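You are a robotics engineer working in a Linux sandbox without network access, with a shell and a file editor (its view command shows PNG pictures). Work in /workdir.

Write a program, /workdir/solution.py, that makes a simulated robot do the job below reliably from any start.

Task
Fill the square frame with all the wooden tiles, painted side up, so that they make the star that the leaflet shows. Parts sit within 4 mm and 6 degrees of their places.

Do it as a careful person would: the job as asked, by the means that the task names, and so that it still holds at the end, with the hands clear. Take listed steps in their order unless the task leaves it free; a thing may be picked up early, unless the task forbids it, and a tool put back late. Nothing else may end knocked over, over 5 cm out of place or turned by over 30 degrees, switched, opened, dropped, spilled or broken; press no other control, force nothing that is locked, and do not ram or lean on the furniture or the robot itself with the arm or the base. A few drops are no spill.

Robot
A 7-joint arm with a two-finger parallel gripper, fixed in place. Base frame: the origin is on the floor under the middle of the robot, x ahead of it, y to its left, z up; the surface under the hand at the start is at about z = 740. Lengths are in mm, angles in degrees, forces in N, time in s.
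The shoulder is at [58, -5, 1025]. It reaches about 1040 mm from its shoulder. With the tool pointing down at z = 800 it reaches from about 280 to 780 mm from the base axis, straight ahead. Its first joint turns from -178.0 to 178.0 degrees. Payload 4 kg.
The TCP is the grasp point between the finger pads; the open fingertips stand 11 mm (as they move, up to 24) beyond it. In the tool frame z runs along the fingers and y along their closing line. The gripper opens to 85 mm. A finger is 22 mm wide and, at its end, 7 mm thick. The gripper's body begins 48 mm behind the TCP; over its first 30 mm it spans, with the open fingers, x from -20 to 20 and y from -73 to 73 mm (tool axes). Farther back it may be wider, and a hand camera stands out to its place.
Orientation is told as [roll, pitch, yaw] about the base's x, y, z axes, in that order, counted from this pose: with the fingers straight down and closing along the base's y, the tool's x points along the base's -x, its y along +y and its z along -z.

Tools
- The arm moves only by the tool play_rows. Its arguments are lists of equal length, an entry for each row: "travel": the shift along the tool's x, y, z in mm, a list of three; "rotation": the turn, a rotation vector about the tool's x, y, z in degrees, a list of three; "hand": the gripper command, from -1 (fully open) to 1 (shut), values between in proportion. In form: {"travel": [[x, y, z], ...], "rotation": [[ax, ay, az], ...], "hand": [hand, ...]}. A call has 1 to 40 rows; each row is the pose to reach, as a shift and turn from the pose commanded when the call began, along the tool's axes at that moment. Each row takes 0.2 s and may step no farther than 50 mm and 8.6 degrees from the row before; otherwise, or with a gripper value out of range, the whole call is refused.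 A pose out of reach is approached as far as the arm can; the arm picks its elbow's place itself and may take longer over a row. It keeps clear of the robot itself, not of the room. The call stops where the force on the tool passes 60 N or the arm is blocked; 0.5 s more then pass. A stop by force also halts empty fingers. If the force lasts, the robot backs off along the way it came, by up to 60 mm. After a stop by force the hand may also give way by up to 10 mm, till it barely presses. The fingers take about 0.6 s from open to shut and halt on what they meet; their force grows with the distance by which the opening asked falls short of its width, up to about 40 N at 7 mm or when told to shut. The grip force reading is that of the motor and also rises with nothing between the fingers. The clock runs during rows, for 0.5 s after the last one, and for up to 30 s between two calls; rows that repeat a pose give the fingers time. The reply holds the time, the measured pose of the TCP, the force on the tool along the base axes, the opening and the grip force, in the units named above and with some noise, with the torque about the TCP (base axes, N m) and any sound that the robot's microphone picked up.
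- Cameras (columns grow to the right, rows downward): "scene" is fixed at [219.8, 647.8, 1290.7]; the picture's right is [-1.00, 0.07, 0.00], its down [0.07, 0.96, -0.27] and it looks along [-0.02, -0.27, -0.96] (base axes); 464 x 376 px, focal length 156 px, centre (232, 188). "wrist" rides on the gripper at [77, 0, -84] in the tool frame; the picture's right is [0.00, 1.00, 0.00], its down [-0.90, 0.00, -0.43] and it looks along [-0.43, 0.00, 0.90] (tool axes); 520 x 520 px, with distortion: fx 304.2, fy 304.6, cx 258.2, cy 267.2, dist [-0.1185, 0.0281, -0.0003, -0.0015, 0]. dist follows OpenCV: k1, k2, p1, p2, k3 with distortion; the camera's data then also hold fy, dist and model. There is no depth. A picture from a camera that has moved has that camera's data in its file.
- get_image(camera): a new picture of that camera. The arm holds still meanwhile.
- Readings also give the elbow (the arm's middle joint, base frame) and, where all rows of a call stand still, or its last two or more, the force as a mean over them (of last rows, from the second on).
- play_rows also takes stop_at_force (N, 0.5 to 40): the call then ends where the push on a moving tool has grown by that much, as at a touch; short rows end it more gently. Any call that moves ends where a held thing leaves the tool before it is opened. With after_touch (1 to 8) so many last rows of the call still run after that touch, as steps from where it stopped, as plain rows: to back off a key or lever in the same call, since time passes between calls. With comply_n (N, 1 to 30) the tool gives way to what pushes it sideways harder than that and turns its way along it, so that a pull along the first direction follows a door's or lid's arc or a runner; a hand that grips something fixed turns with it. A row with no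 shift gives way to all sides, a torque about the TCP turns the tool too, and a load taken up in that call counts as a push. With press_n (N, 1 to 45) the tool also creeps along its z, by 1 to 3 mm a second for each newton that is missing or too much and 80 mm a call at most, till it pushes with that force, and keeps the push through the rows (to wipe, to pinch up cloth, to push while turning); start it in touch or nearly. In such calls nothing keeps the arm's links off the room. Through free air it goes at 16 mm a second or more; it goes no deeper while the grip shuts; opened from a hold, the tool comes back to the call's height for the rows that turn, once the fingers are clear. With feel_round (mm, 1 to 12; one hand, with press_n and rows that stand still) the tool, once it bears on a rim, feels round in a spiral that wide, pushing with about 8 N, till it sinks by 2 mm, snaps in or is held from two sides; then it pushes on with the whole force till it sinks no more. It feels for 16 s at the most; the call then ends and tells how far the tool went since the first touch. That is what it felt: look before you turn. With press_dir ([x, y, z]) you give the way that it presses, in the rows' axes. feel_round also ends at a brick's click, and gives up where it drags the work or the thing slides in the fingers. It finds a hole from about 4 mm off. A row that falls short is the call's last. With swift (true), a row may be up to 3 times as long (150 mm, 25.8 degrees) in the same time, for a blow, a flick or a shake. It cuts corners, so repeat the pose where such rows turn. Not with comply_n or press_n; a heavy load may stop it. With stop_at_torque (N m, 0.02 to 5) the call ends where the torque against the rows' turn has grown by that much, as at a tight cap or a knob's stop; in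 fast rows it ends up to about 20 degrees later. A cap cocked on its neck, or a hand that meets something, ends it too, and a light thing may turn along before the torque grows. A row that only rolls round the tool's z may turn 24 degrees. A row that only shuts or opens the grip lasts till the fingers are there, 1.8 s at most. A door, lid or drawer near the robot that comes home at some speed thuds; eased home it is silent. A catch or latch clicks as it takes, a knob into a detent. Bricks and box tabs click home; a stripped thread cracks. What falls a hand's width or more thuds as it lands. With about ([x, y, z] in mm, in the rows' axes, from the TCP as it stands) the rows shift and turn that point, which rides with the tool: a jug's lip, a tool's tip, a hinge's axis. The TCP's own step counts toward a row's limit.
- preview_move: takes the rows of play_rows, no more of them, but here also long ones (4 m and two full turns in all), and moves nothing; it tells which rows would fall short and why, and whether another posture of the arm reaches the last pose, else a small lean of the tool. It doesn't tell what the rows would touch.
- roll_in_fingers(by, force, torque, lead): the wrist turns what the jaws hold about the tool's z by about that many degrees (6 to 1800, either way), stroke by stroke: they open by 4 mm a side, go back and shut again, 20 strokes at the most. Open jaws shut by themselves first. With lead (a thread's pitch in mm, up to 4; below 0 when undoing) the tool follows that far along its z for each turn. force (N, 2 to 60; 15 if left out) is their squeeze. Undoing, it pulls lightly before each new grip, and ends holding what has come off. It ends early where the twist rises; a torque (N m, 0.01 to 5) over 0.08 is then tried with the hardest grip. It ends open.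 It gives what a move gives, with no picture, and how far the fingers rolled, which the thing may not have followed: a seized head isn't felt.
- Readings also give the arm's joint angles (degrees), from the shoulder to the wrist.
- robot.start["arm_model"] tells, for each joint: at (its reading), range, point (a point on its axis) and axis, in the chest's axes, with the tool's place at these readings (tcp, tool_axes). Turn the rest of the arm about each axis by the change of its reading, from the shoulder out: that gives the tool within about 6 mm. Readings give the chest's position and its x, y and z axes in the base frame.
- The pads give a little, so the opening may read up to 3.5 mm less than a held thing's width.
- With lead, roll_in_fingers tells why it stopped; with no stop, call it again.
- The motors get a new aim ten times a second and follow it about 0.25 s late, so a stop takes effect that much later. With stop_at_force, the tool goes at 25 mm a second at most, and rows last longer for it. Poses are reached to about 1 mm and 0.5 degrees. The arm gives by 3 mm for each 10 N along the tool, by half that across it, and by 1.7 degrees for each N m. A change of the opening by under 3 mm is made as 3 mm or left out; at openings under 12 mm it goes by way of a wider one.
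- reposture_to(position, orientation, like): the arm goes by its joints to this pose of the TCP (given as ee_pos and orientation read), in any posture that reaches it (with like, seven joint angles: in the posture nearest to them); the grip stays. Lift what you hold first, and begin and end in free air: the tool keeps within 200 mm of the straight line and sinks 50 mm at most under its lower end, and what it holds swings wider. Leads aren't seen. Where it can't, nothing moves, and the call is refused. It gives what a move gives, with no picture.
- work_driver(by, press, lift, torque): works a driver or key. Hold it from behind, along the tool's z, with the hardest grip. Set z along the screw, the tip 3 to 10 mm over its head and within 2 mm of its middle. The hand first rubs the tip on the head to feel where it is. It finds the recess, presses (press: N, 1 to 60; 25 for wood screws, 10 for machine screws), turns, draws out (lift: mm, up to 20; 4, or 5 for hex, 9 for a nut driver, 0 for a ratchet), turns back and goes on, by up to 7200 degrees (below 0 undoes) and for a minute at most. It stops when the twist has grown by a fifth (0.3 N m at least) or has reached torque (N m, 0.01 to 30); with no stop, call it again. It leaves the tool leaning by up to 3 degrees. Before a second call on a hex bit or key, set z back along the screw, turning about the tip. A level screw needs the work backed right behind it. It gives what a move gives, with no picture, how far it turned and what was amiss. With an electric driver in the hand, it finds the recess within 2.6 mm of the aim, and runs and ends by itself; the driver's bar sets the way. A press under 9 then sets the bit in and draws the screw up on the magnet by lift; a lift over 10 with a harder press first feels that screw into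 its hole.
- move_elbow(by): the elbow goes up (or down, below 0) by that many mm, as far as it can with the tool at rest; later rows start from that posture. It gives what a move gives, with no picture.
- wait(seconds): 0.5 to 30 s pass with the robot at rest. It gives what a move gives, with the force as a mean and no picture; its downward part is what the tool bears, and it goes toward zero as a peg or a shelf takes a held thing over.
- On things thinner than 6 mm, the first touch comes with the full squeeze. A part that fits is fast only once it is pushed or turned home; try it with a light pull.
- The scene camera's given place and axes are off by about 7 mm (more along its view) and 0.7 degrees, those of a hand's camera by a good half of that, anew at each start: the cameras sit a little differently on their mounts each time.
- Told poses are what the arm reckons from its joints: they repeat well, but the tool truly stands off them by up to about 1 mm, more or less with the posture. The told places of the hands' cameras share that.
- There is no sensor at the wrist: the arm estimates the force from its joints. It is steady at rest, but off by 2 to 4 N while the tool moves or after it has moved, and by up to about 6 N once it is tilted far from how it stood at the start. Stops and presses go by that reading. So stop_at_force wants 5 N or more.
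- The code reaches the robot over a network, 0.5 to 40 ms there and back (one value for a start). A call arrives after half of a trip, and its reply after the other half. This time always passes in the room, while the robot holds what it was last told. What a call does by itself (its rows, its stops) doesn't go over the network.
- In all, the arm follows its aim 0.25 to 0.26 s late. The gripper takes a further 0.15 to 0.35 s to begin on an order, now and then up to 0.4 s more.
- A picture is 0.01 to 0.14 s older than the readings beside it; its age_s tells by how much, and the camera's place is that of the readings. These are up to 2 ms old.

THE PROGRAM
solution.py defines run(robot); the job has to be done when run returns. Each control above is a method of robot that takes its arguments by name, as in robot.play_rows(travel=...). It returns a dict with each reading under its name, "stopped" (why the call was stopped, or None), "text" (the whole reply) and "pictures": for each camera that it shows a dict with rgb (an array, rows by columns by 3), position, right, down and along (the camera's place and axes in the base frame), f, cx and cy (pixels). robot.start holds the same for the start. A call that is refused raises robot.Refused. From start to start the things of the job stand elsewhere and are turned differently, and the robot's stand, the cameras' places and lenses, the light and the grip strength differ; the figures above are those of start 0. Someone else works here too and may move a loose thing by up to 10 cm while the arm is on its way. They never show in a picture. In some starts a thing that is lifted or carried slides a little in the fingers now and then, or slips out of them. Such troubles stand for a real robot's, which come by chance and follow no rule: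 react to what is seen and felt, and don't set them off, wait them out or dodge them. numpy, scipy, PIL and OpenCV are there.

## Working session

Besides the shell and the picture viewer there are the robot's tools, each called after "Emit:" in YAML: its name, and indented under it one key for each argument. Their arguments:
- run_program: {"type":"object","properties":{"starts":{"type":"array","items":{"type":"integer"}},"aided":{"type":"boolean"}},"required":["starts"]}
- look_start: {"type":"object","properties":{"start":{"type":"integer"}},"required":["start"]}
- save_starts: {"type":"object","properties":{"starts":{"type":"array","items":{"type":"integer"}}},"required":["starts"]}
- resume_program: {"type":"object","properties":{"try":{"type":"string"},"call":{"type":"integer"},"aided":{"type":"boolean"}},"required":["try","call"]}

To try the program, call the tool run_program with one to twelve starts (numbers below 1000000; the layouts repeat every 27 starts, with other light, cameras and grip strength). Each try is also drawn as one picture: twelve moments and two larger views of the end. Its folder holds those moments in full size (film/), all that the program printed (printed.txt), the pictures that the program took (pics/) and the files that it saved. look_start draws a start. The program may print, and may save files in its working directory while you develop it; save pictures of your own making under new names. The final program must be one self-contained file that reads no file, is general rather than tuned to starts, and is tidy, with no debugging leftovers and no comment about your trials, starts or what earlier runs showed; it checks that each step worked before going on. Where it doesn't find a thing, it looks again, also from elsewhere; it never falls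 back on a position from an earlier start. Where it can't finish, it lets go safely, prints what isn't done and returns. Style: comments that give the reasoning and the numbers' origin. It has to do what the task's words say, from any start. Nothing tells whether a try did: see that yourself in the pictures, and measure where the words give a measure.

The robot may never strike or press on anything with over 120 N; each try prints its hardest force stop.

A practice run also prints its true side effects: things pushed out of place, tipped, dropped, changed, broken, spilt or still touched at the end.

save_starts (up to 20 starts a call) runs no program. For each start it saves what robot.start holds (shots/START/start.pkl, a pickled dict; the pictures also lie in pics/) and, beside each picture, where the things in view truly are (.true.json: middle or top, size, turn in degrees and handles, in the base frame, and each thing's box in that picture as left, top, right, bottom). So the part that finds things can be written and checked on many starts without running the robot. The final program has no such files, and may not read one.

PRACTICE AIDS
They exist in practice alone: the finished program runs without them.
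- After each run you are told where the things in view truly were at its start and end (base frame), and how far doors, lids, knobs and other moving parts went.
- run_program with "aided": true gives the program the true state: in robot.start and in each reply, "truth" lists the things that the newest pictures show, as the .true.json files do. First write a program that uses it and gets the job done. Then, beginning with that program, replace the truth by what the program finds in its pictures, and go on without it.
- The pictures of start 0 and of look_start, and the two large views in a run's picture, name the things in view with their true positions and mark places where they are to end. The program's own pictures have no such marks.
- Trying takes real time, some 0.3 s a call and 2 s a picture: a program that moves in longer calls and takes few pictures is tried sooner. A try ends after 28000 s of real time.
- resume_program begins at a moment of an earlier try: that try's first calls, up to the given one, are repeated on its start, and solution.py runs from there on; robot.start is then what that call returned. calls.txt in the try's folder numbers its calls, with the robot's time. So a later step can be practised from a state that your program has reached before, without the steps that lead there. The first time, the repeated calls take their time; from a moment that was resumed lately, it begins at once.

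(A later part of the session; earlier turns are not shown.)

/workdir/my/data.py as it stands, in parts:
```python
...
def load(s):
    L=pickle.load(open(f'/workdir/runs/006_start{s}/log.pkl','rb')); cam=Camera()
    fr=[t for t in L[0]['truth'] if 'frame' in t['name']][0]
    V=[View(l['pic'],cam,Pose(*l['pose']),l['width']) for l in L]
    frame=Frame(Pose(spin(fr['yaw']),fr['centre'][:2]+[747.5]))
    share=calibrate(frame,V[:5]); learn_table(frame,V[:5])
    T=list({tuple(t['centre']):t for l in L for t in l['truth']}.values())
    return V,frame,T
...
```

```bash
cd /workdir; cat src/60_find.py src/65_tiles.py; cat my/harness.py my/s.sh my/l.sh my/sub.py
```

```text
# ------------------------------------------------- finding the larger things

class Plan:
    """A square map of one level of the room, drawn from pictures."""

    def __init__(self, centre, half, cell, z):
        self.cell = cell
        steps = np.arange(-half, half + 1.0, cell)
        x, y = np.meshgrid(centre[0] + steps, centre[1] + steps)
        self.points = np.stack([x, y, np.full_like(x, z)], -1)

    def draw(self, views, images):
        """The mean of the views' images on the map, and where any view sees it."""
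        total, count = 0.0, 0.0
        for view, image in zip(views, images):
            pixels = view.project(self.points)
            seen = view.inside(pixels) & (view.sample(np.float32(view.cover(view.fingers, 3)), pixels) == 0)
            total, count = total + view.sample(np.float32(image), pixels) * seen, count + seen
        return np.float32(total / np.maximum(count, 1)), np.float32(count > 0)

    def means(self, drawn, yaw, x_span, y_span):
        """At each cell, the mean over a rectangle laid out from that cell at this yaw.
        Parts that no view has seen draw the mean toward 0."""
        corners = block(x_span, y_span, (0, 1)).corners[:4] @ spin(yaw).T / self.cell
        half = int(np.abs(corners).max()) + 2
        kernel = np.zeros((2 * half + 1,) * 2, np.uint8)
        cv2.fillConvexPoly(kernel, np.int32((corners[:, :2] + half) * 16), 255, cv2.LINE_AA, 4)
        kernel = np.float32(kernel / kernel.sum())
        values, seen = (cv2.filter2D(image, -1, kernel, borderType=cv2.BORDER_CONSTANT) for image in drawn)
        return values / np.maximum(seen, 0.5)

    def peaks(self, score, yaws, count, apart):
        """The best (score, pose) of score(yaw), at least apart mm from each other."""
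        scores = np.array([score(yaw) for yaw in yaws])
        best, found = scores.max(axis=0), []
        for _ in range(count):
            cell = np.unravel_index(best.argmax(), best.shape)
            found.append((best[cell], Pose(spin(yaws[scores[:, cell[0], cell[1]].argmax()]), self.points[cell])))
            best[np.linalg.norm(self.points - self.points[cell], axis=2) < apart] = -np.inf
        return found


def find_frame(view, centre):
    """The frame in one picture, or None. Its rim is lighter than what lies to either
    side of it, and warmer than the table, whatever the light."""
    plan = Plan(centre, 520.0, 4.0, TABLE + FLOOR + RIM)
    light = plan.draw([view], [view.logs[..., 1]])
    warm = plan.draw([view], [view.logs[..., 0] - view.logs[..., 2]])

    def score(yaw):
        sides = []
        for side in yaw + np.arange(4) * 90.0:
            inner, rim, outer = (plan.means(light, side, span, (-75, 75)) for span in ((68, 77), (87, 97), (107, 114)))
            warmer = plan.means(warm, side, (87, 97), (-75, 75)) - plan.means(warm, side, (107, 114), (-75, 75))
            sides.append(np.clip(rim - inner, -0.1, 0.15) + np.clip(rim - outer, -0.1, 0.15) + np.clip(warmer, -0.1, 0.2))
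        return (np.mean(sides, axis=0) + np.min(sides, axis=0)) * cv2.erode(light[1], np.ones((35, 35)))

    for merit, pose in plan.peaks(score, np.arange(0.0, 90.0, 4.0), 3, 60.0):
        frame = Frame(pose.raised(-RIM))
        # An uncalibrated camera shows the frame up to 12 mm too high or low.
        share = fit([frame], [view], [10.0, 10.0, 6.0, 0.7, 0.7, 10.0])
        note("frame?", round(merit, 2), round(share, 2), frame.pose.p.round())
        if merit > 0.3 and share > 0.55:
            return Frame(Pose(spin(frame.pose.yaw), frame.pose.p).at_height(TABLE + FLOOR))
    return None


def learn_table(frame, views):
    """Take the table's colour from just outside the frame: the bluer half of what
    shows there is table, the rest may be boards, tiles or leaflet."""
    ring = frame.pose([along(a) * (OUTER + 14.0) + along(a + 90.0) * s - UP * FLOOR
                       for a in range(0, 360, 90) for s in range(-100, 101, 5)])
    logs = np.vstack([view.sample(view.logs, view.project(ring))[~view.hidden(ring, frame.bodies)] for view in views])
    warmth = logs[:, 0] - logs[:, 2]
    views[0].known.table = np.median(logs[np.abs(warmth - np.percentile(warmth, 30)) < 0.04], axis=0)


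def table_pixels(view, slack=0.09):
    red, blue, light = view.tones()
    return (np.abs(red - blue) < slack) & (np.abs(red) < 0.08) & (light > -0.8)


def find_boards(frame, table_top, views):
    """The boards: rectangles that are nowhere the table's colour, with table round them."""
    plan = Plan(frame.pose.p, 640.0, 5.0, TABLE + BOARD.height)
    table = plan.draw(views, [table_pixels(view) for view in views])
    wood = plan.draw(views, [np.subtract(*view.tones()[:2]) > 0.4 for view in views])
    x, y = BOARD.outline.max(axis=0)

    def score(yaw):
        rims = [plan.means(table, yaw + a, (p + 5, p + 20), (-q, q)) for a, p, q in
                ((0, x, y), (90, y, x), (180, x, y), (270, y, x))]
        return plan.means(wood, yaw, (-x, x), (-y, y)) + np.mean(rims, axis=0) / 2 - 2 * plan.means(table, yaw, (-x, x), (-y, y))

    boards = []
    for merit, pose in plan.peaks(score, np.arange(0.0, 180.0, 3.0), 3, 210.0):
        board = Body(BOARD, pose.raised(-BOARD.height / 2))
        if np.linalg.norm(board.pose.p - frame.pose.p) < 190.0:
            continue
        share = fit([board], views, FLAT, reaches=(8, 4, 2, 2))
        note("board?", round(merit, 2), round(share, 2), board.pose.p.round(1), round(board.pose.yaw, 1))
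        if merit > 0.8 and share > 0.5 and table_top.distance(board.pose.p - UP * 30.0) < 0:
            boards.append(board)
    return boards[:2]


def find_leaflet(frame, views):
    """The leaflet, by its foot: a long strip of white paper with table before it. Or None."""
    plan = Plan(frame.pose.p, 560.0, 5.0, TABLE)
    papers = [(np.abs(red) < 0.1) & (np.abs(red - blue - 0.17) < 0.13) & (light > 0.1)
              for red, blue, light in (view.tones() for view in views)]
    paper = plan.draw(views, papers)
    table = plan.draw(views, [table_pixels(view) & ~white for view, white in zip(views, papers)])
    half = (-LEAFLET.height / 2, LEAFLET.height / 2)

    def score(yaw):
        return (plan.means(paper, yaw, (1, 20), half) + plan.means(table, yaw, (-12, -2), half)
                - plan.means(table, yaw, (1, 80), half))

    # It faces the robot, give or take.
    merit, foot = plan.peaks(score, heading(frame.pose.p) + np.arange(-70.0, 71.0, 1.5), 1, 0.0)[0]
    note("leaflet?", round(merit, 2), foot.p.round(), round(foot.yaw, 1))
    if merit < 0.9:
        return None
    return Body(LEAFLET, foot @ Pose(turn([90.0, 0, 0]), [-LEAFLET.outline[0, 0], 0, 0]))


def find_table(frame, views):
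    """The part of the table top that has been seen, as a slab."""
    plan = Plan(frame.pose.p, 800.0, 8.0, TABLE)
    table = plan.draw(views, [table_pixels(view, 0.06) for view in views])[0]   # strict, as the walls are grey too
    table = cv2.morphologyEx(np.uint8(table > 0.5), cv2.MORPH_OPEN, np.ones((3, 3)))
    labels = cv2.connectedComponents(table)[1]
    near = labels[(np.linalg.norm(plan.points - frame.pose.p, axis=2) < 300.0) & (table > 0)]
    sizes = np.bincount(near)
    points = plan.points[np.isin(labels, np.flatnonzero(sizes > 0.1 * sizes.max()))]
    return Body(Prism(hull(points), 40.0), Pose(p=UP * (TABLE - 20.0)))


# --------------------------------------------------------- finding the tiles

def colour_maps(view, room):
    """For each kind's paint and for bare wood, how much each pixel looks like it,
    from -1 to 1; 0 where it can't be told. The limits lie midway between the tones
    of the paints and those of the boards (redness 0.26, blueness -0.37) and table."""
    red, blue, light = view.tones()
    warm = red - blue
    maps = {SQUARE: (-red - 0.14) / 0.07, RED: (red - 0.58) / 0.12,
            YELLOW: np.minimum(-blue - red - 0.3, red - 0.05) / 0.08}
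    # White paint is pale against wood, though its sides take on some of the wood's glow.
    pale = np.maximum((blue + 0.17) / 0.04, np.minimum((blue + 0.24) / 0.06, 0.0))
    pale = np.minimum.reduce([pale, (red + 0.08) / 0.04, (0.35 - red) / 0.05, (light + 0.9) / 0.2])
    # Against the table it is only a little warmer or lighter than the table close by.
    on_wood = view.cover(room.bases)
    plain = np.float32(table_pixels(view) & ~on_wood & (light < 0.35))
    around = [cv2.blur(tone * plain, (121, 121)) / (cv2.blur(plain, (121, 121)) + 0.02) for tone in (warm, light)]
    unlike = np.maximum((cv2.GaussianBlur(warm, (0, 0), 1.0) - around[0] - 0.045) / 0.025,
                        (light - around[1] - 0.25) / 0.08)
    maps[TRIANGLE] = np.where(cv2.erode(np.uint8(on_wood), np.ones((7, 7))), pale, np.minimum(pale, unlike))
    # A tile's bare wood (warmth 0.37) is paler than the frame's floor (0.51) and the boards (0.64).
    # In their glow it can be as warm as they are, so there warmth doesn't speak against it.
    bare = np.minimum.reduce([(-blue - 0.13) / 0.04, (red + 0.02) / 0.04, -maps[RED], -maps[YELLOW]])
    maps["bare"] = np.minimum(bare, np.where(on_wood, np.maximum((0.47 - warm) / 0.08, 0.0), 1.0))
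    # The rim is as pale as a tile, and so are wall and floor beyond the table.
    grid = np.stack(np.meshgrid(*(np.linspace(0, n - 1, 65) for n in view.size)), -1)
    beyond = room.table.distance(view.on_level(grid, TABLE - 1.0)).reshape(65, 65)
    doubt = (cv2.resize(beyond, tuple(view.size)) > 0) & ~on_wood | view.cover(room.frame.bodies[1:], 2)
    for key in (TRIANGLE, "bare"):
        # Opening removes the thin fringe where wood blurs into the table.
        maps[key] = cv2.morphologyEx(np.where(doubt, np.minimum(maps[key], 0), maps[key]), cv2.MORPH_OPEN, np.ones((5, 5)))
    # Another paint may be a tile in front, so it counts less against a kind than the background does.
    painted = np.maximum.reduce([maps[kind] for kind in KINDS]) > 0.5
    maps = {key: np.where(painted & (key in KINDS), np.maximum(image, -0.4), image) for key, image in maps.items()}
    unknown = view.cover(view.fingers + ([room.leaflet] if room.leaflet else []), 4)
    unknown[[0, -1]] = unknown[:, [0, -1]] = True
    return {key: np.float32(np.clip(image, -1.0, 1.0) * ~unknown) for key, image in maps.items()}


def area_sum(row_sums, pixels, edges, count=12):
    """For many convex figures at once, the sum of an image over each. row_sums are
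    its running sums along the rows; pixels holds each figure's corners."""
    a, b = (pixels[:, edges[:, k], None] for k in (0, 1))
    top, bottom = a[..., 1].min(axis=1), a[..., 1].max(axis=1)
    y = top + (bottom - top) * (np.arange(count, dtype=np.float32) + 0.5) / count
    part = (y[:, None] - a[..., 1]) / (b[..., 1] - a[..., 1] + 1e-4)
    x, crossed = a[..., 0] + part * (b[..., 0] - a[..., 0]), np.abs(part - 0.5) <= 0.501
    left, right = (View.sample(row_sums, np.stack([k * np.where(crossed, k * x, -3e4).max(axis=1) - 0.5, y], -1))
                   for k in (-1, 1))
    return ((right - left) * (bottom - top)).mean(axis=1)


class Match:
    """How well poses of a tile near a point fit the colours in some views."""

    def __init__(self, kind, point, views):
        self.kind, self.looks = kind, []
        for view in views:
            colours = view.colours
            scale = (view.camera.local(point)[2] / view.focal[0]) ** 2 / len(views)
            self.looks.append((view, np.cumsum(colours[kind] * np.float32(scale), axis=1),
                               np.cumsum((colours["bare"] - colours[kind]) * np.float32(scale), axis=1)))
        edges = np.array(kind.shape.edges)
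        self.outline = np.vstack([edges[(edges[:, 2] < 2)], edges[(edges[:, 2] > edges[:, 3]) & (edges[:, 3] > 1)]])
        self.underside = edges[edges[:, 2] == 1]

    def __call__(self, R, p):
        """The area (square mm) of right colour under each pose, less that of wrong colour."""
        corners = np.einsum("nij,cj->nci", R, self.kind.shape.corners) + p[:, None]
        score = -30.0 * np.maximum(TABLE - 1.0 - corners[..., 2].min(axis=1), 0.0)
        for view, paint, bare in self.looks:
            pixels = np.float32(view.project(corners))
            shows = np.einsum("ni,ni->n", R[..., 2], p - view.camera.p) > self.kind.height / 2
            score += area_sum(paint, pixels, self.outline) + shows * area_sum(bare, pixels, self.underside)
        return score

    def climb(self, R, p, spread, rounds=14, axes=np.eye(3)):
        """Improve many poses by ever smaller random steps, dropping the worst on the
        way. spread counts as give does in fit. Returns the survivors, best first."""
        dice, score = np.random.default_rng(len(p)), self(R, p)
        for k in range(rounds):
            keep = np.argsort(-score)[:int(100 * 0.08 ** (k / (rounds - 1)))]
            R, p, score, n = R[keep], p[keep], score[keep], len(keep)
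            tries = 480 // n
            steps = dice.normal(size=(tries * n, 2, 3)) * np.reshape(spread, (2, 3)) * 0.15 ** (k / rounds)
            steps = steps * dice.uniform(0.2, 1.0, (tries * n, 1, 1)) @ axes.T
            new_R = Rotation.from_rotvec(steps[:, 1], degrees=True).as_matrix() @ np.tile(R, (tries, 1, 1))
            new_p = steps[:, 0] + np.tile(p, (tries, 1))
            new = self(new_R, new_p)
            best = new.reshape(tries, n).argmax(axis=0) * n + np.arange(n)
            better = new[best] > score
            R[better], p[better], score[better] = new_R[best[better]], new_p[best[better]], new[best[better]]
        return [Pose(R[i], p[i]) for i in np.argsort(-score)]


def seeing(views, point, room, most=5):
    """The nearest views that show the point well."""
    probes = point + np.array([[0, 0, 0], [18, 0, 0], [-18, 0, 0], [0, 18, 0], [0, -18, 0]])
    good = [view for view in views if not view.hidden(probes, [room.leaflet] if room.leaflet else []).any()]
    return sorted(good, key=lambda view: np.linalg.norm(view.camera.p - point))[:most]


def colouring(tile, views, others):
    """How well the faces of a tile that the views show have their colours, from -1 to 1."""
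    shape, total, weight = tile.shape, 0.0, 1e-6
    for view in views:
        sight = unit(tile.pose.local(view.camera.p))
        for k, face in enumerate(shape.faces):
            middle = shape.corners[face].mean(axis=0)
            points = tile.pose([middle + part * (c - middle) for c in shape.corners[face] for part in (0.3, 0.7)])
            share = max(sight @ shape.normals[k] - 0.15, 0.0) * (1.0 if k < 2 else 0.5) * ~view.hidden(points, others)
            values = view.sample(view.colours["bare" if k == 1 else tile.kind], view.project(points))
            total, weight = total + share @ values, weight + share @ np.where(values, 1.0, 0.1)
    return total / weight


def settle(tile, views, room):
    """Fit a tile to its edges. If it then lies about flat on something, it lies exactly
    so. Returns the share of its edges that the views bear out, 0 if its colours are wrong."""
    others = [body for body in room.near(tile.pose.p, 80.0) if body is not tile]
    start = tile.pose
    share = fit([tile], views, FREE, others)
    # Turned over it would have the same edges; only the colours tell which side is painted.
    over = Pose(turn([180.0, 0.0, 0.0]))
    if colouring(Tile(tile.kind, tile.pose @ over), views, others) > colouring(tile, views, others) + 0.02:
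        start, tile.pose = start @ over, tile.pose @ over
        share = fit([tile], views, FREE, others, (3, 2, 2))
    for pose in (start, tile.pose):
        up = pose.R[:, 2]
        z = min(room.levels(pose.p, 20.0) + tile.kind.height / 2, key=lambda z: abs(z - pose.p[2]))
        if abs(up[2]) > np.cos(np.radians(7.0)) and abs(pose.p[2] - z) < 3.5:
            flat = Tile(tile.kind, Pose(shortest_turn(up, UP * np.sign(up[2])) @ pose.R, pose.p).at_height(z))
            flat_share = fit([flat], views, FLAT + [0, 0, 0.3, 0, 0, 0], others, (4, 3, 2, 2))
            if flat_share > 0.85 * share and abs(flat.pose.p[2] - z) < 2.0:
                tile.pose, share = flat.pose.at_height(z), flat_share
                break
    return share * (colouring(tile, views, others) > 0.25)


def locate(kind, seed, views, room):
    """The tile of this kind near the seed, in whatever way it lies; or None. The colours
    lead to within some 20 degrees of its pose, and the edges decide."""
    dice, match, found = np.random.default_rng(0), Match(kind, seed, views), []

    def weigh(pose):
        tile = Tile(kind, pose)
        share = settle(tile, views, room)
        found.append((share, match(tile.pose.R[None], tile.pose.p[None])[0], tile))
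        return max(found, key=lambda entry: entry[0] * entry[1])

    # Most tiles lie flat, so that is always tried by itself, either side up.
    for flip in (0.0, 180.0):
        R = Rotation.from_euler("xz", [(flip, yaw) for yaw in dice.uniform(0, 360, 400)], degrees=True).as_matrix()
        p = seed + dice.normal(size=(400, 3)) * 7.0
        p[:, 2] = dice.choice(room.levels(seed, 30.0), 400) + kind.height / 2
        weigh(match.climb(R, p, [5.0, 5.0, 0.0, 0.0, 0.0, 12.0], 8)[0])
    R, p = Rotation.from_quat(dice.normal(size=(2000, 4))).as_matrix(), seed + dice.normal(size=(2000, 3)) * 7.0
    tried = []
    for pose in match.climb(R, p, [6.0, 6.0, 5.0, 16.0, 16.0, 16.0]):
        if all(angle_between(pose.R[:, 2], up) > 10.0 for up in tried):
            tried.append(pose.R[:, 2])
            share, area, tile = weigh(pose)
    if share < 0.8 or abs(tile.pose.R[2, 2]) < 0.999:
        start = tile.pose
        for angle in range(0, 360, 60):
            share, area, tile = weigh(start @ Pose(turn(along(angle) * 14.0)))
    note("tile?", kind.name, seed.round(), len(views), "share %.2f area %.0f" % (share, area), tile.pose.p.round(1), round(tile.tilt))
    apart = all(body.gaps(tile.shape, tile.pose.R[None], tile.pose.p[None])[0] > -4.0 for body in room.near(seed, 80.0))
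    return tile if share > 0.5 and area > 250.0 and apart else None


def strike_out(view, tiles):
    """Pixels that known tiles explain say nothing about others."""
    explained = view.cover(tiles, 3)
    for image in view.colours.values():
        image[explained] = 0.0


def blobs(view, kind, room):
    """(area, place) of each patch of this kind's colour on the table that could be a tile."""
    mask = (view.colours[kind] > 0.2) | ((view.colours["bare"] > 0.55) & (kind is TRIANGLE))
    _, _, stats, middles = cv2.connectedComponentsWithStats(cv2.morphologyEx(np.uint8(mask), cv2.MORPH_OPEN, np.ones((5, 5))))
    for pixels, middle in zip(stats[1:, 4], middles[1:]):
        point = view.on_level([middle], TABLE + 22.0)[0]
        area = pixels * (view.camera.local(point)[2] / view.focal[0]) ** 2
        if 200.0 < area < 15000.0 and room.table.distance(point - UP * 40.0) < 10.0:
            yield area, point


def update_tiles(views, room, close_by=()):
    """Bring the room's tiles up to date with the views: follow those that are known, drop
    those that are gone, add the new. Returns the places of colours still unexplained.
    Tiles that aren't close by were measured better before, so they are only checked."""
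    for view in views:
        view.colours = colour_maps(view, room)
    for tile in list(room.tiles):
        near = seeing(views, tile.pose.p, room)
        others = [body for body in room.near(tile.pose.p, 80.0) if body is not tile]
        if len(near) > 1 and (tile in close_by or colouring(tile, near, others) < 0.4):
            tile.examined = False
            if settle(tile, near, room) < 0.6:
                room.tiles.remove(tile)
    known = list(room.tiles)
    for view in views:
        strike_out(view, known)
    unexplained = []
    for kind in (RED, YELLOW, SQUARE, TRIANGLE):   # the tall ones hide the others
        tried = []
        for _, seed in sorted((blob for view in views for blob in blobs(view, kind, room)), key=lambda blob: -blob[0]):
            near = seeing(views, seed, room)
            if any(np.linalg.norm(seed - p) < 20.0 for p in tried) or any(tile.distance(seed) < 8.0 for tile in room.tiles):
                continue
            tried.append(seed)
            tile = locate(kind, seed, near, room) if len(near) > 1 else None
            if tile:
                room.tiles.append(tile)
                for view in views:
                    strike_out(view, [tile])
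            else:
                unexplained.append((kind, seed))
    return [(kind, seed) for kind, seed in unexplained if all(tile.distance(seed) > 12.0 for tile in room.tiles)]


def strays(view, room, point, reach):
    """Does the view show tile colours near the point that no known tile explains?"""
    view.colours = colour_maps(view, room)
    strike_out(view, room.tiles + view.held)
    return any(area > 300.0 and np.linalg.norm((place - point)[:2]) < reach
               for kind in KINDS for area, place in blobs(view, kind, room))


def follow_tile(tile, view, room, least_share=0.55):
    """Fit a known tile to one view, which tells little about its height and tilt.
    False, and the tile is left as it was, if it isn't made out there."""
    others, before = [body for body in room.near(tile.pose.p, 80.0) if body is not tile] + view.held, tile.pose
    share = fit([tile], [view], FLAT if tile.flat else [3.0, 3.0, 0.15, 0.3, 0.3, 2.0], others)
    colour = colouring(tile, [view], others)
    note("  follow", tile.kind.name[:5], "%.2f %.2f" % (share, colour), before.step_to(tile.pose).round(2))
    if share < least_share or colour < -0.2:
        tile.pose = before
    return tile.pose is not before


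def follow_frame(views, room):
    """Fit the frame, with the tiles in it, to the views. It seems to stand a little
    differently in each posture of the arm. False if it isn't where it was."""
    things = [room.frame] + room.framed
    before = [thing.pose for thing in things]
    for thing, pose in zip(things, before):
        thing.pose = pose.raised(TABLE + FLOOR - before[0].p[2])
    bodies = [body for view in views for body in view.held] + room.tiles
    joint = fit(things, views, FLAT + [0, 0, 0.1, 0, 0, 0], bodies)
    share = fit([Frame(room.frame.pose)], views, FLAT / 100, bodies, (2,))
    note("frame share %.2f %.2f" % (joint, share), before[0].step_to(room.frame.pose).round(2))
    share = max(share, joint)
    if share < 0.55:
        for thing, pose in zip(things, before):
            thing.pose = pose
    return share >= 0.55


def follow_held(tile, view, room):
    """Fit the held tile. The pads keep it centred and square to them, so it can only
    have slid along them or swung about their line. False if it isn't made out."""
    axes, start, others = view.tool.R, tile.pose, []
    share = fit([tile], [view], [3.0, 0.5, 0.1, 0.02, 0.02, 0.5], others, axes=axes)
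    slid = Tile(tile.kind, start)
    if share < 0.8:
        view.colours = colour_maps(view, room)
        strike_out(view, room.tiles)
        R, p = np.tile(start.R, (100, 1, 1)), np.tile(start.p, (100, 1))
        slid.pose = Match(tile.kind, start.p, [view]).climb(R, p, [4.0, 0.0, 3.0, 0.0, 8.0, 0.0], 10, axes)[0]
    slid_share = fit([slid], [view], [8.0, 0.3, 8.0, 0.1, 8.0, 0.5], others, axes=axes)
    note("held %.2f %.2f" % (share, slid_share), *[np.r_[(d := start.step_to(t.pose))[:3] @ axes, d[3:] @ axes].round(2) for t in (tile, slid)])
    # With more freedom a fit is always a little better, so only a clear gain shows a slide.
    if slid_share > share + 0.15:
        tile.pose, share = slid.pose, slid_share
    return share > 0.5


# ======== development harness
import pickle, time, traceback, copy
_LOG, _CALLS, _STATE, _PICS = [], [], {}, {}
def note(*words):
    with np.printoptions(precision=2, suppress=True, linewidth=200):
        _LOG.append("[%d %.0f] " % (len(_CALLS), _STATE.get('t', 0)) + " ".join(str(w) for w in words))
class _Spy:
    def __init__(self, robot):
        self._r, self.start, self.Refused = robot, robot.start, robot.Refused
    def __getattr__(self, name):
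        def call(**kw):
            r = getattr(self._r, name)(**kw)
            c = {k: v for k, v in r.items() if k != 'pictures'}
            c['pictures'] = {k: {a: b for a, b in v.items() if a != 'rgb'} for k, v in (r.get('pictures') or {}).items()}
            if name == 'get_image' and _STATE.get('job'): c['snap'] = _snap(_STATE['job'])
            if name == 'get_image': _PICS[len(_CALLS) + 1] = cv2.imencode('.png', list(r['pictures'].values())[0]['rgb'], [cv2.IMWRITE_PNG_COMPRESSION, 1])[1]
            _CALLS.append((name, kw, c)); _STATE['t'] = r.get('t', _STATE.get('t', 0))
            return r
        return call
def _snap(job):
    P = lambda q: (q.R.copy(), q.p.copy())
    r, g = job.room, job.grasp
    d = dict(fix=P(job.camera.fix), table=job.camera.table.copy(), tool=P(job.arm.pose), aim=P(job.arm.aim), width=job.arm.width, joints=job.arm.joints, opening=job.arm.opening)
    if r:
        d['room'] = dict(frame=P(r.frame.pose), table=r.table.shape.outline, bounds=r.bounds.shape.outline, boards=[P(b.pose) for b in r.boards],
                         leaflet=r.leaflet and P(r.leaflet.pose), tiles=[(KINDS.index(t.kind), P(t.pose)) for t in r.tiles])
    if g:
        d['grasp'] = (KINDS.index(g.tile.kind), P(g.hold), g.width, g.opening)
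    return d
_init = Job.__init__
def _job_init(self, robot):
    _init(self, robot); _STATE['job'] = self
Job.__init__ = _job_init
_run = run
def run(robot):
    t0 = time.process_time()
    try:
        _run(_Spy(robot))
    except Exception:
        note(traceback.format_exc()); print(traceback.format_exc()[-600:])
    n = [l for l in _LOG if 'TROUBLE' in l]
    print('t', _STATE.get('t'), 'cpu %.0f' % (time.process_time() - t0), 'troubles', len(n), '|'.join(l.replace('TROUBLE: ', '') for l in n)[:400])
    open('log.txt', 'w').write('\n'.join(_LOG) + '\n')
    pickle.dump(({k: v for k, v in robot.start.items() if k != 'pictures'}, _CALLS), open('calls.pkl', 'wb'))
    ks = sorted(_PICS)
    for i in range(0, len(ks), 20): pickle.dump({k: _PICS[k] for k in ks[i:i + 20]}, open('pics%02d.pkl' % (i // 20), 'wb'))
#!/bin/bash
# short story of a run
grep -v "frame share\|width\|follow\|frame?\|board?\|share 0.00\|touched False" runs/$1*/log.txt | sed 's/err.*\] \(True\|False\)/\1/' | awk '!($3=="held" && $5<$4+0.08)' | cut -c1-140
#!/bin/bash
# context round each trouble
for d in runs/$1*; do echo "== $d"; grep -n -B${2:-6} -A${3:-6} -i "trouble\|Traceback\|skipped" $d/log.txt | cut -d: -f2- | sed 's/^[0-9]*-//' | cut -c1-175; done
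def sub(f,a,b):
    s=open('/workdir/src/'+f).read(); assert s.count(a)==1,(f,a,s.count(a)); open('/workdir/src/'+f,'w').write(s.replace(a,b))
```

```bash
cd /workdir; cat my/data.py my/o.py; cat /tmp/d5.py; ls runs; ls runs/013* | head -30; nproc
```

```text
import pickle,sys,time,glob,json
exec(''.join(open(f).read() for f in sorted(glob.glob('/workdir/src/*.py'))))
sys.path.insert(0,'/workdir/my'); from show import grid
np.set_printoptions(precision=2,suppress=True,linewidth=200)
STARTS=(27,31,32,37,42,48,49,50,53)
def load(s):
    L=pickle.load(open(f'/workdir/runs/006_start{s}/log.pkl','rb')); cam=Camera()
    fr=[t for t in L[0]['truth'] if 'frame' in t['name']][0]
    V=[View(l['pic'],cam,Pose(*l['pose']),l['width']) for l in L]
    frame=Frame(Pose(spin(fr['yaw']),fr['centre'][:2]+[747.5]))
    share=calibrate(frame,V[:5]); learn_table(frame,V[:5])
    T=list({tuple(t['centre']):t for l in L for t in l['truth']}.values())
    return V,frame,T
def draw(v,bodies,sc=1,im=None,col=(0,255,255)):
    if im is None: im=cv2.resize(v.rgb,None,fx=sc,fy=sc,interpolation=cv2.INTER_CUBIC)
    for b in bodies:
        C=b.corners; eye=b.pose.local(v.camera.p); fr=b.shape.normals@eye>b.shape.offsets
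        for a,c,f,g in b.shape.edges:
            if not fr[f]: continue
            Q=np.linspace(C[a],C[c],8); Q=Q[v.camera.local(Q)[:,2]>20]
            P=(v.project(Q)+.5)*sc-.5
            cv2.polylines(im,[np.int32(P*16)],False,(255,0,255) if 1 in (f,g) and fr[1] else col,1,cv2.LINE_AA,4)
    return im
def load_room(s):
    import os
    V,frame,T=load(s); f=f'/tmp/room{s}.pkl'; room=Room(frame)
    if os.path.exists(f): a,b,c=pickle.load(open(f,'rb'))
    else:
        t=find_table(frame,V[5:]); l=find_leaflet(frame,V[5:])
        a,b,c=[(x.pose.R,x.pose.p) for x in find_boards(frame,t,V[5:])],(l.pose.R,l.pose.p),t.shape.outline; pickle.dump((a,b,c),open(f,'wb'))
    room.boards=[Body(BOARD,Pose(*x)) for x in a]; room.leaflet=Body(LEAFLET,Pose(*b)); room.table=Body(Prism(c,40.),Pose(p=UP*720))
    return V,room,T
class Run:
    def __init__(self,name):
        self.dir=sorted(glob.glob(f'/workdir/runs/{name}*'))[0]
        self.start,self.calls=pickle.load(open(self.dir+'/calls.pkl','rb'))
        self.pics=[i+1 for i,c in enumerate(self.calls) if c[0]=='get_image']
        self.cam=Camera(); self.png={}
        for f in glob.glob(self.dir+'/pics*.pkl'): self.png.update(pickle.load(open(f,'rb')))
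    def view(self,n,last=False):
        c=self.calls[n-1][2]; s=c['snap']; name=list(c['pictures'])[0]
        pic=dict(c['pictures'][name]); pic['rgb']=cv2.imdecode(self.png[n],1)
        t=self.calls[self.pics[-1]-1][2]['snap'] if last else s
        self.cam.fix=getattr(self,'fix',None) or Pose(*t['fix']); self.cam.table=t['table']
        v=View(pic,self.cam,Pose(*s['tool']),round(s['width']))
        if 'grasp' in s: v.held=[Tile(KINDS[s['grasp'][0]],v.tool@Pose(*s['grasp'][1]).inverse())]
        return v
    def room(self,n):
        d=self.calls[n-1][2]['snap']['room']; r=Room(Frame(Pose(*d['frame'])))
        r.table=Body(Prism(d['table'],40.),Pose(p=UP*720)); r.bounds=Body(Prism(d['bounds'],4000.),Pose())
        r.boards=[Body(BOARD,Pose(*b)) for b in d['boards']]; r.leaflet=d['leaflet'] and Body(LEAFLET,Pose(*d['leaflet']))
        r.tiles=[Tile(KINDS[k],Pose(*p)) for k,p in d['tiles']]
        return r
    def arm(self,n):
        class R: pass
        r=R(); r.start=self.start; a=Arm(r); s=self.calls[n-1][2]['snap']
        a.pose,a.aim,a.width,a.joints,a.opening=Pose(*s['tool']),Pose(*s['aim']),s['width'],s['joints'],s['opening']
        return a
    def recal(self):
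        n=[n for n in self.pics if 'room' in self.calls[n-1][2].get('snap',{})][0]
        f=self.room(n).frame; V=[self.view(k) for k in self.pics[2:6]]; old=self.view(n).known.fix
        sh=calibrate(f,V); self.fix=self.cam.fix; print('recal',sh,old.step_to(self.fix),f.pose.p)
# overlay: o.py RUN n n n  -> my/a.png (state before the picture was used)
exec(open('/workdir/my/data.py').read())
r=Run(sys.argv[1]); ims=[]
args=[a for a in sys.argv[2:] if a[0]!='-']
sc=1.3 if len(args)<=4 else 0.9
for n in map(int,args):
    v=r.view(n); room=r.room(n)
    im=cv2.resize(v.rgb,None,fx=sc,fy=sc,interpolation=cv2.INTER_CUBIC)
    if '-raw' not in sys.argv:
        draw(v,room.tiles,sc,im); draw(v,v.held,sc,im,(255,255,0))
        for a,b,_ in room.frame.segments(v):
            Q=np.linspace(a,b,30); Q=Q[v.camera.local(Q)[:,2]>20]
            cv2.polylines(im,[np.int32(((v.project(Q)+.5)*sc-.5)*16)],False,(0,0,255),1,cv2.LINE_AA,4)
    cv2.putText(im,str(n),(5,20),0,.6,(255,0,0),2); ims.append(im)
grid(ims,2 if len(args)<=4 else 3,1,'/workdir/my/a.png')
exec(open('/workdir/my/data.py').read())
for name,n,kind in (('011_start76',244,YELLOW),('011_start69',342,RED),('011_start69',369,RED),('011_start75',452,YELLOW),('011_start69',256,YELLOW),('011_start64',191,TRIANGLE),('011_start64',218,TRIANGLE),('011_start58',148,TRIANGLE),('010_start16',134,TRIANGLE)):
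    r=Run(name); m=[k for k in r.pics if k>n][0]; room=r.room(m); arm=r.arm(n)
    tile=min([t for t in room.tiles if t.kind is kind and not t.flat],key=lambda t:np.linalg.norm(t.pose.p-r.arm(m).pose.p))
    t0=time.time(); g=plan_fetching(tile,room,arm)
    if g:
        rel=Release(kind,g.hold,g.width); P=plan_setting(rel,room,arm,g.stand_off,approach(room,arm,g),tile)
        print('   ',name,n,round(tile.tilt),'t %.1f'%(time.time()-t0),'steady',rel.steadiness(kind.shape,g.hold,g.width,rel.down[None]),'centre',g.hold.inverse().p,g.opening,P.p,P.R[:,2])
    else: print('NONE',name,n)
002_start1
004_start16
005_start16
006_start27
006_start31
006_start32
006_start37
006_start42
006_start48
006_start49
006_start50
006_start53
007_start23
008_start1
009_start1
010_start1
010_start16
010_start2
011_start58
011_start64
011_start69
011_start75
011_start76
011_start77
012_start69
013_start1
013_start3
runs/013_start1:
calls.pkl
calls.txt
film
film.png
log.txt
pics
pics00.pkl
pics01.pkl
pics02.pkl
pics03.pkl
pics04.pkl
printed.txt
solution.py

runs/013_start3:
calls.pkl
calls.txt
film
film.png
log.txt
pics
pics00.pkl
pics01.pkl
pics02.pkl
pics03.pkl
pics04.pkl
pics05.pkl
pics06.pkl
pics07.pkl
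2
```

```bash
cd /workdir; python3 - <<'E'
import pickle,glob,numpy as np
for f in sorted(glob.glob('shots/*/start.pkl'),key=lambda f:int(f.split('/')[1])):
    s=pickle.load(open(f,'rb')); print(f.split('/')[1],s['ee_pos'],s['orientation'],s['joint angles'],s['chest position'])
E
grep -h -A1 "fetch" runs/01[0-3]*/log.txt | grep -v "^--" | paste - - | cut -c1-210 | grep triangle | head -50
```

```text
0 [539.4, 67.8, 1002.2] [0.0, 0.0, 0.0] [-22.7, 35.9, -54.5, 79.8, 29.1, 79.0, 148.0] [0.0, -0.1, 1024.9]
1 [454.1, 84.7, 1041.2] [0.0, 0.0, 0.0] [-29.7, 24.0, -60.8, 90.2, 21.2, 78.4, 146.7] [-0.0, 0.1, 1024.7]
2 [541.9, -41.6, 985.7] [0.0, 0.0, 0.0] [20.1, 29.7, 40.3, 84.4, -19.5, 73.1, -157.8] [-0.3, -0.1, 1024.8]
3 [60.5, 371.2, 1086.3] [-0.1, 0.0, -0.1] [88.9, 8.3, -1.0, 90.0, 0.1, 81.8, 90.0] [-0.1, 0.1, 1024.5]
4 [264.5, 376.6, 1070.5] [0.1, 0.0, -0.1] [58.6, 16.4, -3.7, 82.6, 1.0, 81.0, 117.7] [0.1, 0.2, 1024.7]
5 [-65.7, 455.3, 1001.2] [0.1, 0.0, -0.3] [94.2, 25.5, -17.0, 83.3, 7.6, 72.2, 67.7] [-0.0, 0.0, 1025.0]
6 [228.8, 399.0, 1041.9] [0.0, 0.0, 0.0] [66.4, 17.7, -0.6, 86.0, 0.2, 76.3, 113.0] [0.0, -0.2, 1024.7]
7 [482.0, 250.8, 1015.6] [0.0, 0.0, 0.0] [14.9, 28.7, -25.9, 77.2, 12.5, 76.9, 139.2] [-0.0, 0.0, 1024.8]
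8 [436.0, 123.6, 1049.9] [0.1, 0.0, 0.0] [-24.4, 22.0, -60.2, 90.2, 19.3, 79.0, 142.3] [0.1, -0.1, 1025.0]
9 [417.8, 288.7, 1086.9] [0.0, 0.0, 0.0] [37.2, 20.4, -2.4, 73.8, 0.8, 85.8, 140.6] [0.0, -0.1, 1024.9]
10 [246.0, 388.7, 1001.9] [0.0, 0.0, 0.0] [64.7, 19.0, 0.6, 91.7, -0.2, 69.3, 115.9] [0.0, 0.1, 1025.0]
11 [173.5, 388.4, 1006.6] [0.0, 0.0, 0.0] [73.5, 15.4, 0.0, 96.0, 0.0, 68.6, 106.5] [0.2, -0.2, 1024.8]
12 [222.6, 402.3, 1077.3] [0.0, 0.0, 0.0] [66.1, 17.0, -2.4, 80.5, 0.8, 82.5, 111.5] [0.0, -0.1, 1024.7]
13 [-36.2, 458.1, 1046.7] [0.0, 0.0, 0.0] [94.1, 22.9, -11.6, 78.0, 4.5, 79.5, 74.4] [0.4, -0.1, 1024.7]
14 [520.7, 155.8, 1007.2] [0.0, 0.0, 0.0] [-4.8, 31.2, -39.4, 79.0, 19.7, 76.7, 145.0] [-0.1, -0.0, 1024.7]
15 [171.9, 404.2, 997.7] [0.0, 0.0, 0.1] [72.1, 17.8, -2.9, 94.4, 1.0, 67.8, 104.8] [-0.1, -0.1, 1024.6]
16 [438.0, 185.3, 1030.0] [0.0, 0.0, 0.0] [-1.9, 20.9, -39.3, 88.9, 13.5, 75.0, 140.9] [0.0, 0.1, 1024.9]
17 [457.7, 99.2, 1024.4] [0.0, 0.0, -0.1] [-28.4, 27.5, -64.1, 91.3, 25.2, 77.2, 141.2] [0.0, -0.0, 1024.9]
18 [426.4, 171.9, 1063.3] [0.0, 0.0, 0.0] [-0.1, 16.2, -33.5, 87.1, 9.0, 79.4, 145.9] [0.0, -0.1, 1024.8]
19 [136.1, 439.7, 989.1] [0.1, 0.0, 0.0] [76.5, 21.7, -5.0, 90.3, 2.0, 68.0, 98.1] [0.0, -0.0, 1024.8]
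20 [283.9, 309.2, 1086.3] [0.0, -0.1, 0.0] [52.8, 9.6, -1.4, 88.4, 0.3, 81.9, 125.9] [-0.0, -0.0, 1024.9]
21 [447.7, 103.3, 1074.7] [-0.1, 0.0, -0.1] [-29.6, 24.5, -66.8, 85.4, 22.5, 84.9, 142.6] [0.1, -0.0, 1024.9]
22 [349.2, 272.0, 1042.4] [0.0, 0.0, 0.0] [37.2, 13.2, -7.5, 92.2, 1.8, 74.7, 135.0] [-0.1, 0.2, 1024.6]
23 [342.2, 307.2, 1027.6] [-0.1, -0.1, -0.1] [45.2, 16.2, -2.7, 90.9, 0.9, 72.9, 131.8] [-0.1, -0.1, 1024.9]
24 [459.8, 116.4, 1027.1] [0.0, -0.1, 0.0] [-25.4, 28.3, -64.0, 89.8, 25.8, 78.2, 138.8] [-0.1, 0.1, 1024.7]
25 [146.2, 435.8, 1077.6] [-0.1, 0.0, 0.0] [80.9, 18.3, 3.3, 78.5, -1.0, 83.3, 102.3] [0.0, 0.0, 1024.7]
26 [170.1, 462.0, 1018.0] [-0.1, 0.0, -0.1] [76.9, 24.1, 0.7, 80.9, -0.3, 75.1, 103.8] [0.2, -0.1, 1024.8]
27 [248.7, 386.9, 1075.4] [0.0, 0.0, -0.1] [60.4, 16.6, -4.7, 81.3, 1.3, 82.1, 114.8] [-0.1, -0.1, 1024.8]
28 [323.9, 375.0, 1056.2] [0.1, 0.0, 0.0] [54.8, 20.6, 0.3, 79.1, -0.1, 80.3, 125.4] [0.1, 0.0, 1024.9]
29 [153.2, 343.7, 1087.7] [0.1, 0.0, 0.0] [73.3, 6.1, -1.4, 92.3, 0.1, 81.5, 105.3] [-0.0, -0.1, 1024.7]
30 [122.4, 433.0, 1066.2] [0.0, 0.0, 0.0] [80.5, 17.6, -1.6, 81.6, 0.5, 80.7, 97.9] [-0.2, -0.0, 1024.9]
31 [24.1, 459.2, 1034.2] [0.0, 0.2, -0.2] [93.5, 21.6, -1.0, 81.7, 0.2, 76.7, 85.3] [0.1, 0.1, 1024.8]
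[185 343] fetch: cost 2.3, of it release 1.1, fall 37 16.0 [ 0.16  0.2  -0.97] [ 0.  -0.8  0.6]	[187 348] take white triangle [792.9 211.4 756.2] tilt 95 cost 1.2 [ 0.16  0.2  -0.97] 33.0
[140 254] fetch: cost 4.6, of it release 3.4, fall 61 32.526911934581186 [ 0.74  0.01 -0.67] [-0.92 -0.25  0.29]	[142 260] take white triangle [216.9 391.1 748. ] tilt 180 cost 1.2 [ 0.74  0.01 -0.67] 49.526911
[176 324] fetch: cost 0.1, of it release 0.1, fall 0 32.526911934581186 [-0.17  0.3  -0.94] [-0.59 -0.    0.81]	[178 328] take white triangle [697.5 206.6 759.9] tilt 25 cost 0.1 [-0.17  0.3  -0.94] 49.52691193
[148 274] fetch: cost 2.8, of it release 1.1, fall 37 16.0 [ 0.3  -0.23 -0.93] [ 0.  -0.8  0.6]	[150 277] take white triangle [770.2 217.8 752. ] tilt 93 cost 1.7 [ 0.3  -0.23 -0.93] 33.0
[1538 3009] fetch: cost 6.0, of it release 4.3, fall 64 32.526911934581186 [ 0.67  0.03 -0.74] [-0.94 -0.25  0.25]	[1540 3014] take white triangle [610.2 204.7 764. ] tilt 180 cost 1.7 [ 0.67  0.03 -0.74] 49.52
[120 231] fetch: cost 0.0, of it release 0.0, fall 0 32.526911934581186 [ 0.28  0.13 -0.95] [-0.31  0.    0.95]	[122 235] take white triangle [320.  713.9 764. ] tilt 0 cost 0.0 [ 0.28  0.13 -0.95] 49.526911934
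[155 294] fetch: cost 0.2, of it release 0.1, fall 0 32.526911934581186 [ 0.29 -0.41 -0.87] [-0.5  -0.    0.87]	[157 299] take white triangle [787.5 206.5 764. ] tilt 0 cost 0.2 [ 0.29 -0.41 -0.87] 49.526911934
[191 361] fetch: cost 3.1, of it release 1.4, fall 43 16.0 [ 0.02  0.1  -0.99] [ 0.42 -0.73  0.53]	[193 363] take white triangle [332.3 472.2 751.8] tilt 91 cost 1.7 [ 0.02  0.1  -0.99] 33.0
[218 409] fetch: cost 4.5, of it release 2.9, fall 61 32.526911934581186 [ 0.25  0.7  -0.67] [-0.92  0.25  0.29]	[220 414] take white triangle [693.4 242.7 764. ] tilt 180 cost 1.7 [ 0.25  0.7  -0.67] 49.526911
[158 297] fetch: cost 2.2, of it release 1.1, fall 37 16.0 [ 0.37 -0.05 -0.93] [0.  0.8 0.6]	[160 301] take white triangle [139.9 429.9 751.9] tilt 92 cost 1.1 [ 0.37 -0.05 -0.93] 33.0
[173 316] fetch: cost 4.0, of it release 1.1, fall 37 16.0 [ 0.01  0.37 -0.93] [ 0.  -0.8  0.6]	[175 320] take white triangle [665.3 473.2 751. ] tilt 90 cost 2.9 [ 0.01  0.37 -0.93] 22.0
[250 465] fetch: cost 0.4, of it release -0.0, fall 0 32.526911934581186 [-0.  0. -1.] [0. 0. 1.]	[253 474] take white triangle [493.3 177.1 755.5] tilt 0 cost 0.4 [-0.  0. -1.] 49.526911934581186
[294 550] fetch: cost 2.4, of it release -0.0, fall 0 46.0 [-0.  0. -1.] [-0. -0.  1.]	[297 559] take white triangle [573.5 120.4 755.5] tilt 0 cost 2.4 [-0.  0. -1.] 63.0
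[149 269] fetch: cost 0.1, of it release 0.0, fall 0 32.526911934581186 [ 0.01  0.33 -0.95] [-0.31 -0.    0.95]	[151 274] take white triangle [753.8 182.4 758.1] tilt 25 cost 0.0 [ 0.01  0.33 -0.95] 49.52691193
[160 290] fetch: cost 0.6, of it release 0.0, fall 0 32.526911934581186 [ 0.38  0.15 -0.91] [-0.41  0.    0.91]	[162 296] take white triangle [283.8 759.7 748. ] tilt 0 cost 0.5 [ 0.38  0.15 -0.91] 49.526911934
[196 359] fetch: cost 2.3, of it release 1.1, fall 37 16.0 [ 0.17 -0.04 -0.98] [0.  0.8 0.6]	[198 363] take white triangle [753.7 232.2 757.2] tilt 91 cost 1.1 [ 0.17 -0.04 -0.98] 33.0
[59 126] fetch: cost 4.8, of it release 3.3, fall 42 16.0 [ 0.22  0.22 -0.95] [-0.2  -0.75  0.64]	[61 131] take white triangle [793.2 210.8 756.3] tilt 93 cost 1.4 [ 0.22  0.22 -0.95] 33.0
[97 198] fetch: cost 1.0, of it release 0.8, fall 23 32.526911934581186 [ 0.42 -0.28 -0.87] [-0.69 -0.4   0.6 ]	[99 210] take white triangle [230.4 523.9 764. ] tilt 0 cost 0.2 [ 0.42 -0.28 -0.87] 49.5269119345
[168 343] fetch: cost 1.0, of it release 0.8, fall 23 32.526911934581186 [-0.48 -0.13 -0.87] [ 0.69 -0.4   0.6 ]	[170 357] take white triangle [215.3 536.3 764. ] tilt 0 cost 0.2 [-0.48 -0.13 -0.87] 49.52691193
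[211 446] fetch: cost 1.0, of it release 0.8, fall 23 32.526911934581186 [ 0.28  0.42 -0.87] [0.69 0.4  0.6 ]	[214 460] take white triangle [232.1 550.7 764. ] tilt 0 cost 0.2 [ 0.28  0.42 -0.87] 49.52691193458
[254 540] fetch: cost 1.0, of it release 0.8, fall 23 32.526911934581186 [ 0.49 -0.11 -0.87] [0.69 0.4  0.6 ]	[257 555] take white triangle [221.5 549.4 764. ] tilt 0 cost 0.2 [ 0.49 -0.11 -0.87] 49.52691193458
[301 647] fetch: cost 1.0, of it release 0.8, fall 23 32.526911934581186 [ 0.49 -0.09 -0.87] [-0.69 -0.4   0.6 ]	[303 665] take white triangle [217.6 541.8 764. ] tilt 0 cost 0.2 [ 0.49 -0.09 -0.87] 49.52691193
[341 732] fetch: cost 1.0, of it release 0.8, fall 23 32.526911934581186 [ 0.5   0.06 -0.87] [0.69 0.4  0.6 ]	[344 750] take white triangle [217.3 543.4 764. ] tilt 0 cost 0.2 [ 0.5   0.06 -0.87] 49.52691193458
[51 105] fetch: cost 1.0, of it release 0.8, fall 23 32.526911934581186 [ 0.19  0.46 -0.87] [0.69 0.4  0.6 ]	[53 110] take white triangle [618.7 190.9 764. ] tilt 0 cost 0.2 [ 0.19  0.46 -0.87] 49.5269119345811
[71 144] fetch: cost 3.5, of it release 2.0, fall 42 16.0 [-0.42 -0.41 -0.81] [-0.2  -0.75  0.64]	[73 150] take white triangle [306.2 377.4 755.8] tilt 92 cost 1.6 [-0.42 -0.41 -0.81] 33.0
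[137 276] fetch: cost 1.0, of it release 0.8, fall 23 32.526911934581186 [ 0.38  0.32 -0.87] [ 0.69 -0.4   0.6 ]	[139 283] take white triangle [237.3 466.8 764. ] tilt 0 cost 0.2 [ 0.38  0.32 -0.87] 49.52691193
[158 319] fetch: cost 3.1, of it release 0.8, fall 26 46.0 [ 0.28  0.   -0.96] [ 0.71 -0.    0.7 ]	[161 328] take white triangle [236.7 486.3 772.1] tilt 88 cost 2.2 [ 0.28  0.   -0.96] 63.0
[240 493] fetch: cost 3.1, of it release 0.8, fall 27 46.0 [ 0.3   0.   -0.95] [ 0.71 -0.    0.7 ]	[242 499] take white triangle [238.1 497.7 772.5] tilt 90 cost 2.3 [ 0.3   0.   -0.95] 63.0
[296 606] fetch: cost 3.0, of it release 0.8, fall 13 46.0 [ 0.2  -0.   -0.98] [-0.91  0.    0.41]	[298 611] take white triangle [238.5 506.2 772. ] tilt 90 cost 2.1 [ 0.2  -0.   -0.98] 63.0
[378 770] fetch: cost 3.7, of it release 2.1, fall 37 16.0 [ 0.08  0.01 -1.  ] [0.  0.8 0.6]	[380 777] take white triangle [240.4 517.5 772.1] tilt 95 cost 1.6 [ 0.08  0.01 -1.  ] 33.0
[438 899] fetch: cost 1.0, of it release 0.8, fall 23 32.526911934581186 [ 0.46  0.2  -0.87] [ 0.69 -0.4   0.6 ]	[440 906] take white triangle [573.4 143.1 764. ] tilt 0 cost 0.2 [ 0.46  0.2  -0.87] 49.52691193
[519 1067] fetch: cost 1.0, of it release 0.8, fall 23 32.526911934581186 [ 0.25 -0.43 -0.87] [-0.69 -0.4   0.6 ]	[521 1073] take white triangle [272.5 460.6 764. ] tilt 0 cost 0.2 [ 0.25 -0.43 -0.87] 49.526911
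```

```bash
cd /workdir; python3 - <<'E'
import pickle,glob,numpy as np
for d in sorted(glob.glob('runs/01[0-3]*')):
    try: st,calls=pickle.load(open(d+'/calls.pkl','rb'))
    except Exception as e: print(d,e); continue
    J=np.array([c[2]['joint angles'] for c in calls if 'joint angles' in c[2]])
    print(d,len(calls),'min',J.min(0),'max',J.max(0))
print(st['arm_model']['range'])
E
```

```text
runs/010_start1 353 min [  -1.3   33.1  -51.7    3.3  -11.   -46.3 -114.6] max [ 87.3  82.3  16.4 122.1  40.8 115.5 134.1]
runs/010_start16 421 min [  -6.5   29.   -64.5   28.3  -39.1   19.6 -104.8] max [109.5  94.5  50.9 115.7  65.6  89.  138.2]
runs/010_start2 377 min [   3.4   22.2  -51.2   11.3  -31.2  -16.  -160.9] max [110.1  76.4  40.8 133.3  99.  110.1 133.1]
runs/011_start58 1669 min [ -30.8   25.4  -90.3   27.3  -45.5   28.6 -132.3] max [108.8  78.3  69.5 123.5 126.6 107.1 154.1]
runs/011_start64 245 min [ -22.9   24.9  -68.    27.6 -176.4   16.  -140.2] max [ 96.6 108.3  46.5 145.3  62.5  94.4 137.4]
runs/011_start69 1045 min [ -69.7   22.4 -107.8   28.5  -59.5  -59.6 -153.5] max [109.1 110.2  86.9 139.4 158.8 104.1 156.6]
runs/011_start75 1867 min [ -96.7   20.1 -104.    23.9 -162.   -59.1 -141.7] max [ 77.7  97.1  97.6 134.1 151.4 104.4 163. ]
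runs/011_start76 363 min [ 14.   29.3  -7.9  32.3 -52.9  29.7 -97.9] max [111.3  71.7  75.3 113.1   8.8  95.7 153.8]
runs/011_start77 460 min [-51.9  25.1 -58.3  22.1 -50.6 -36.4 -96.8] max [102.8  80.2  65.1 130.7  53.6  94.8 152.6]
runs/012_start69 [Errno 2] No such file or directory: 'runs/012_start69/calls.pkl'
runs/013_start1 363 min [ -27.5   33.3  -97.9   32.  -156.1  -98.4 -152. ] max [112.7  99.3  75.7 130.8 167.9 100.6 175.3]
runs/013_start3 540 min [ -71.2    8.7 -100.5   28.3  -72.1  -77.2 -141.1] max [109.8 102.4  90.7 125.3 153.9 105.7 158.8]
[[-175.0, 175.0], [-126.0, 126.0], [-175.0, 175.0], [2.0, 145.0], [-175.0, 175.0], [-117.0, 117.0], [-175.0, 175.0]]
```

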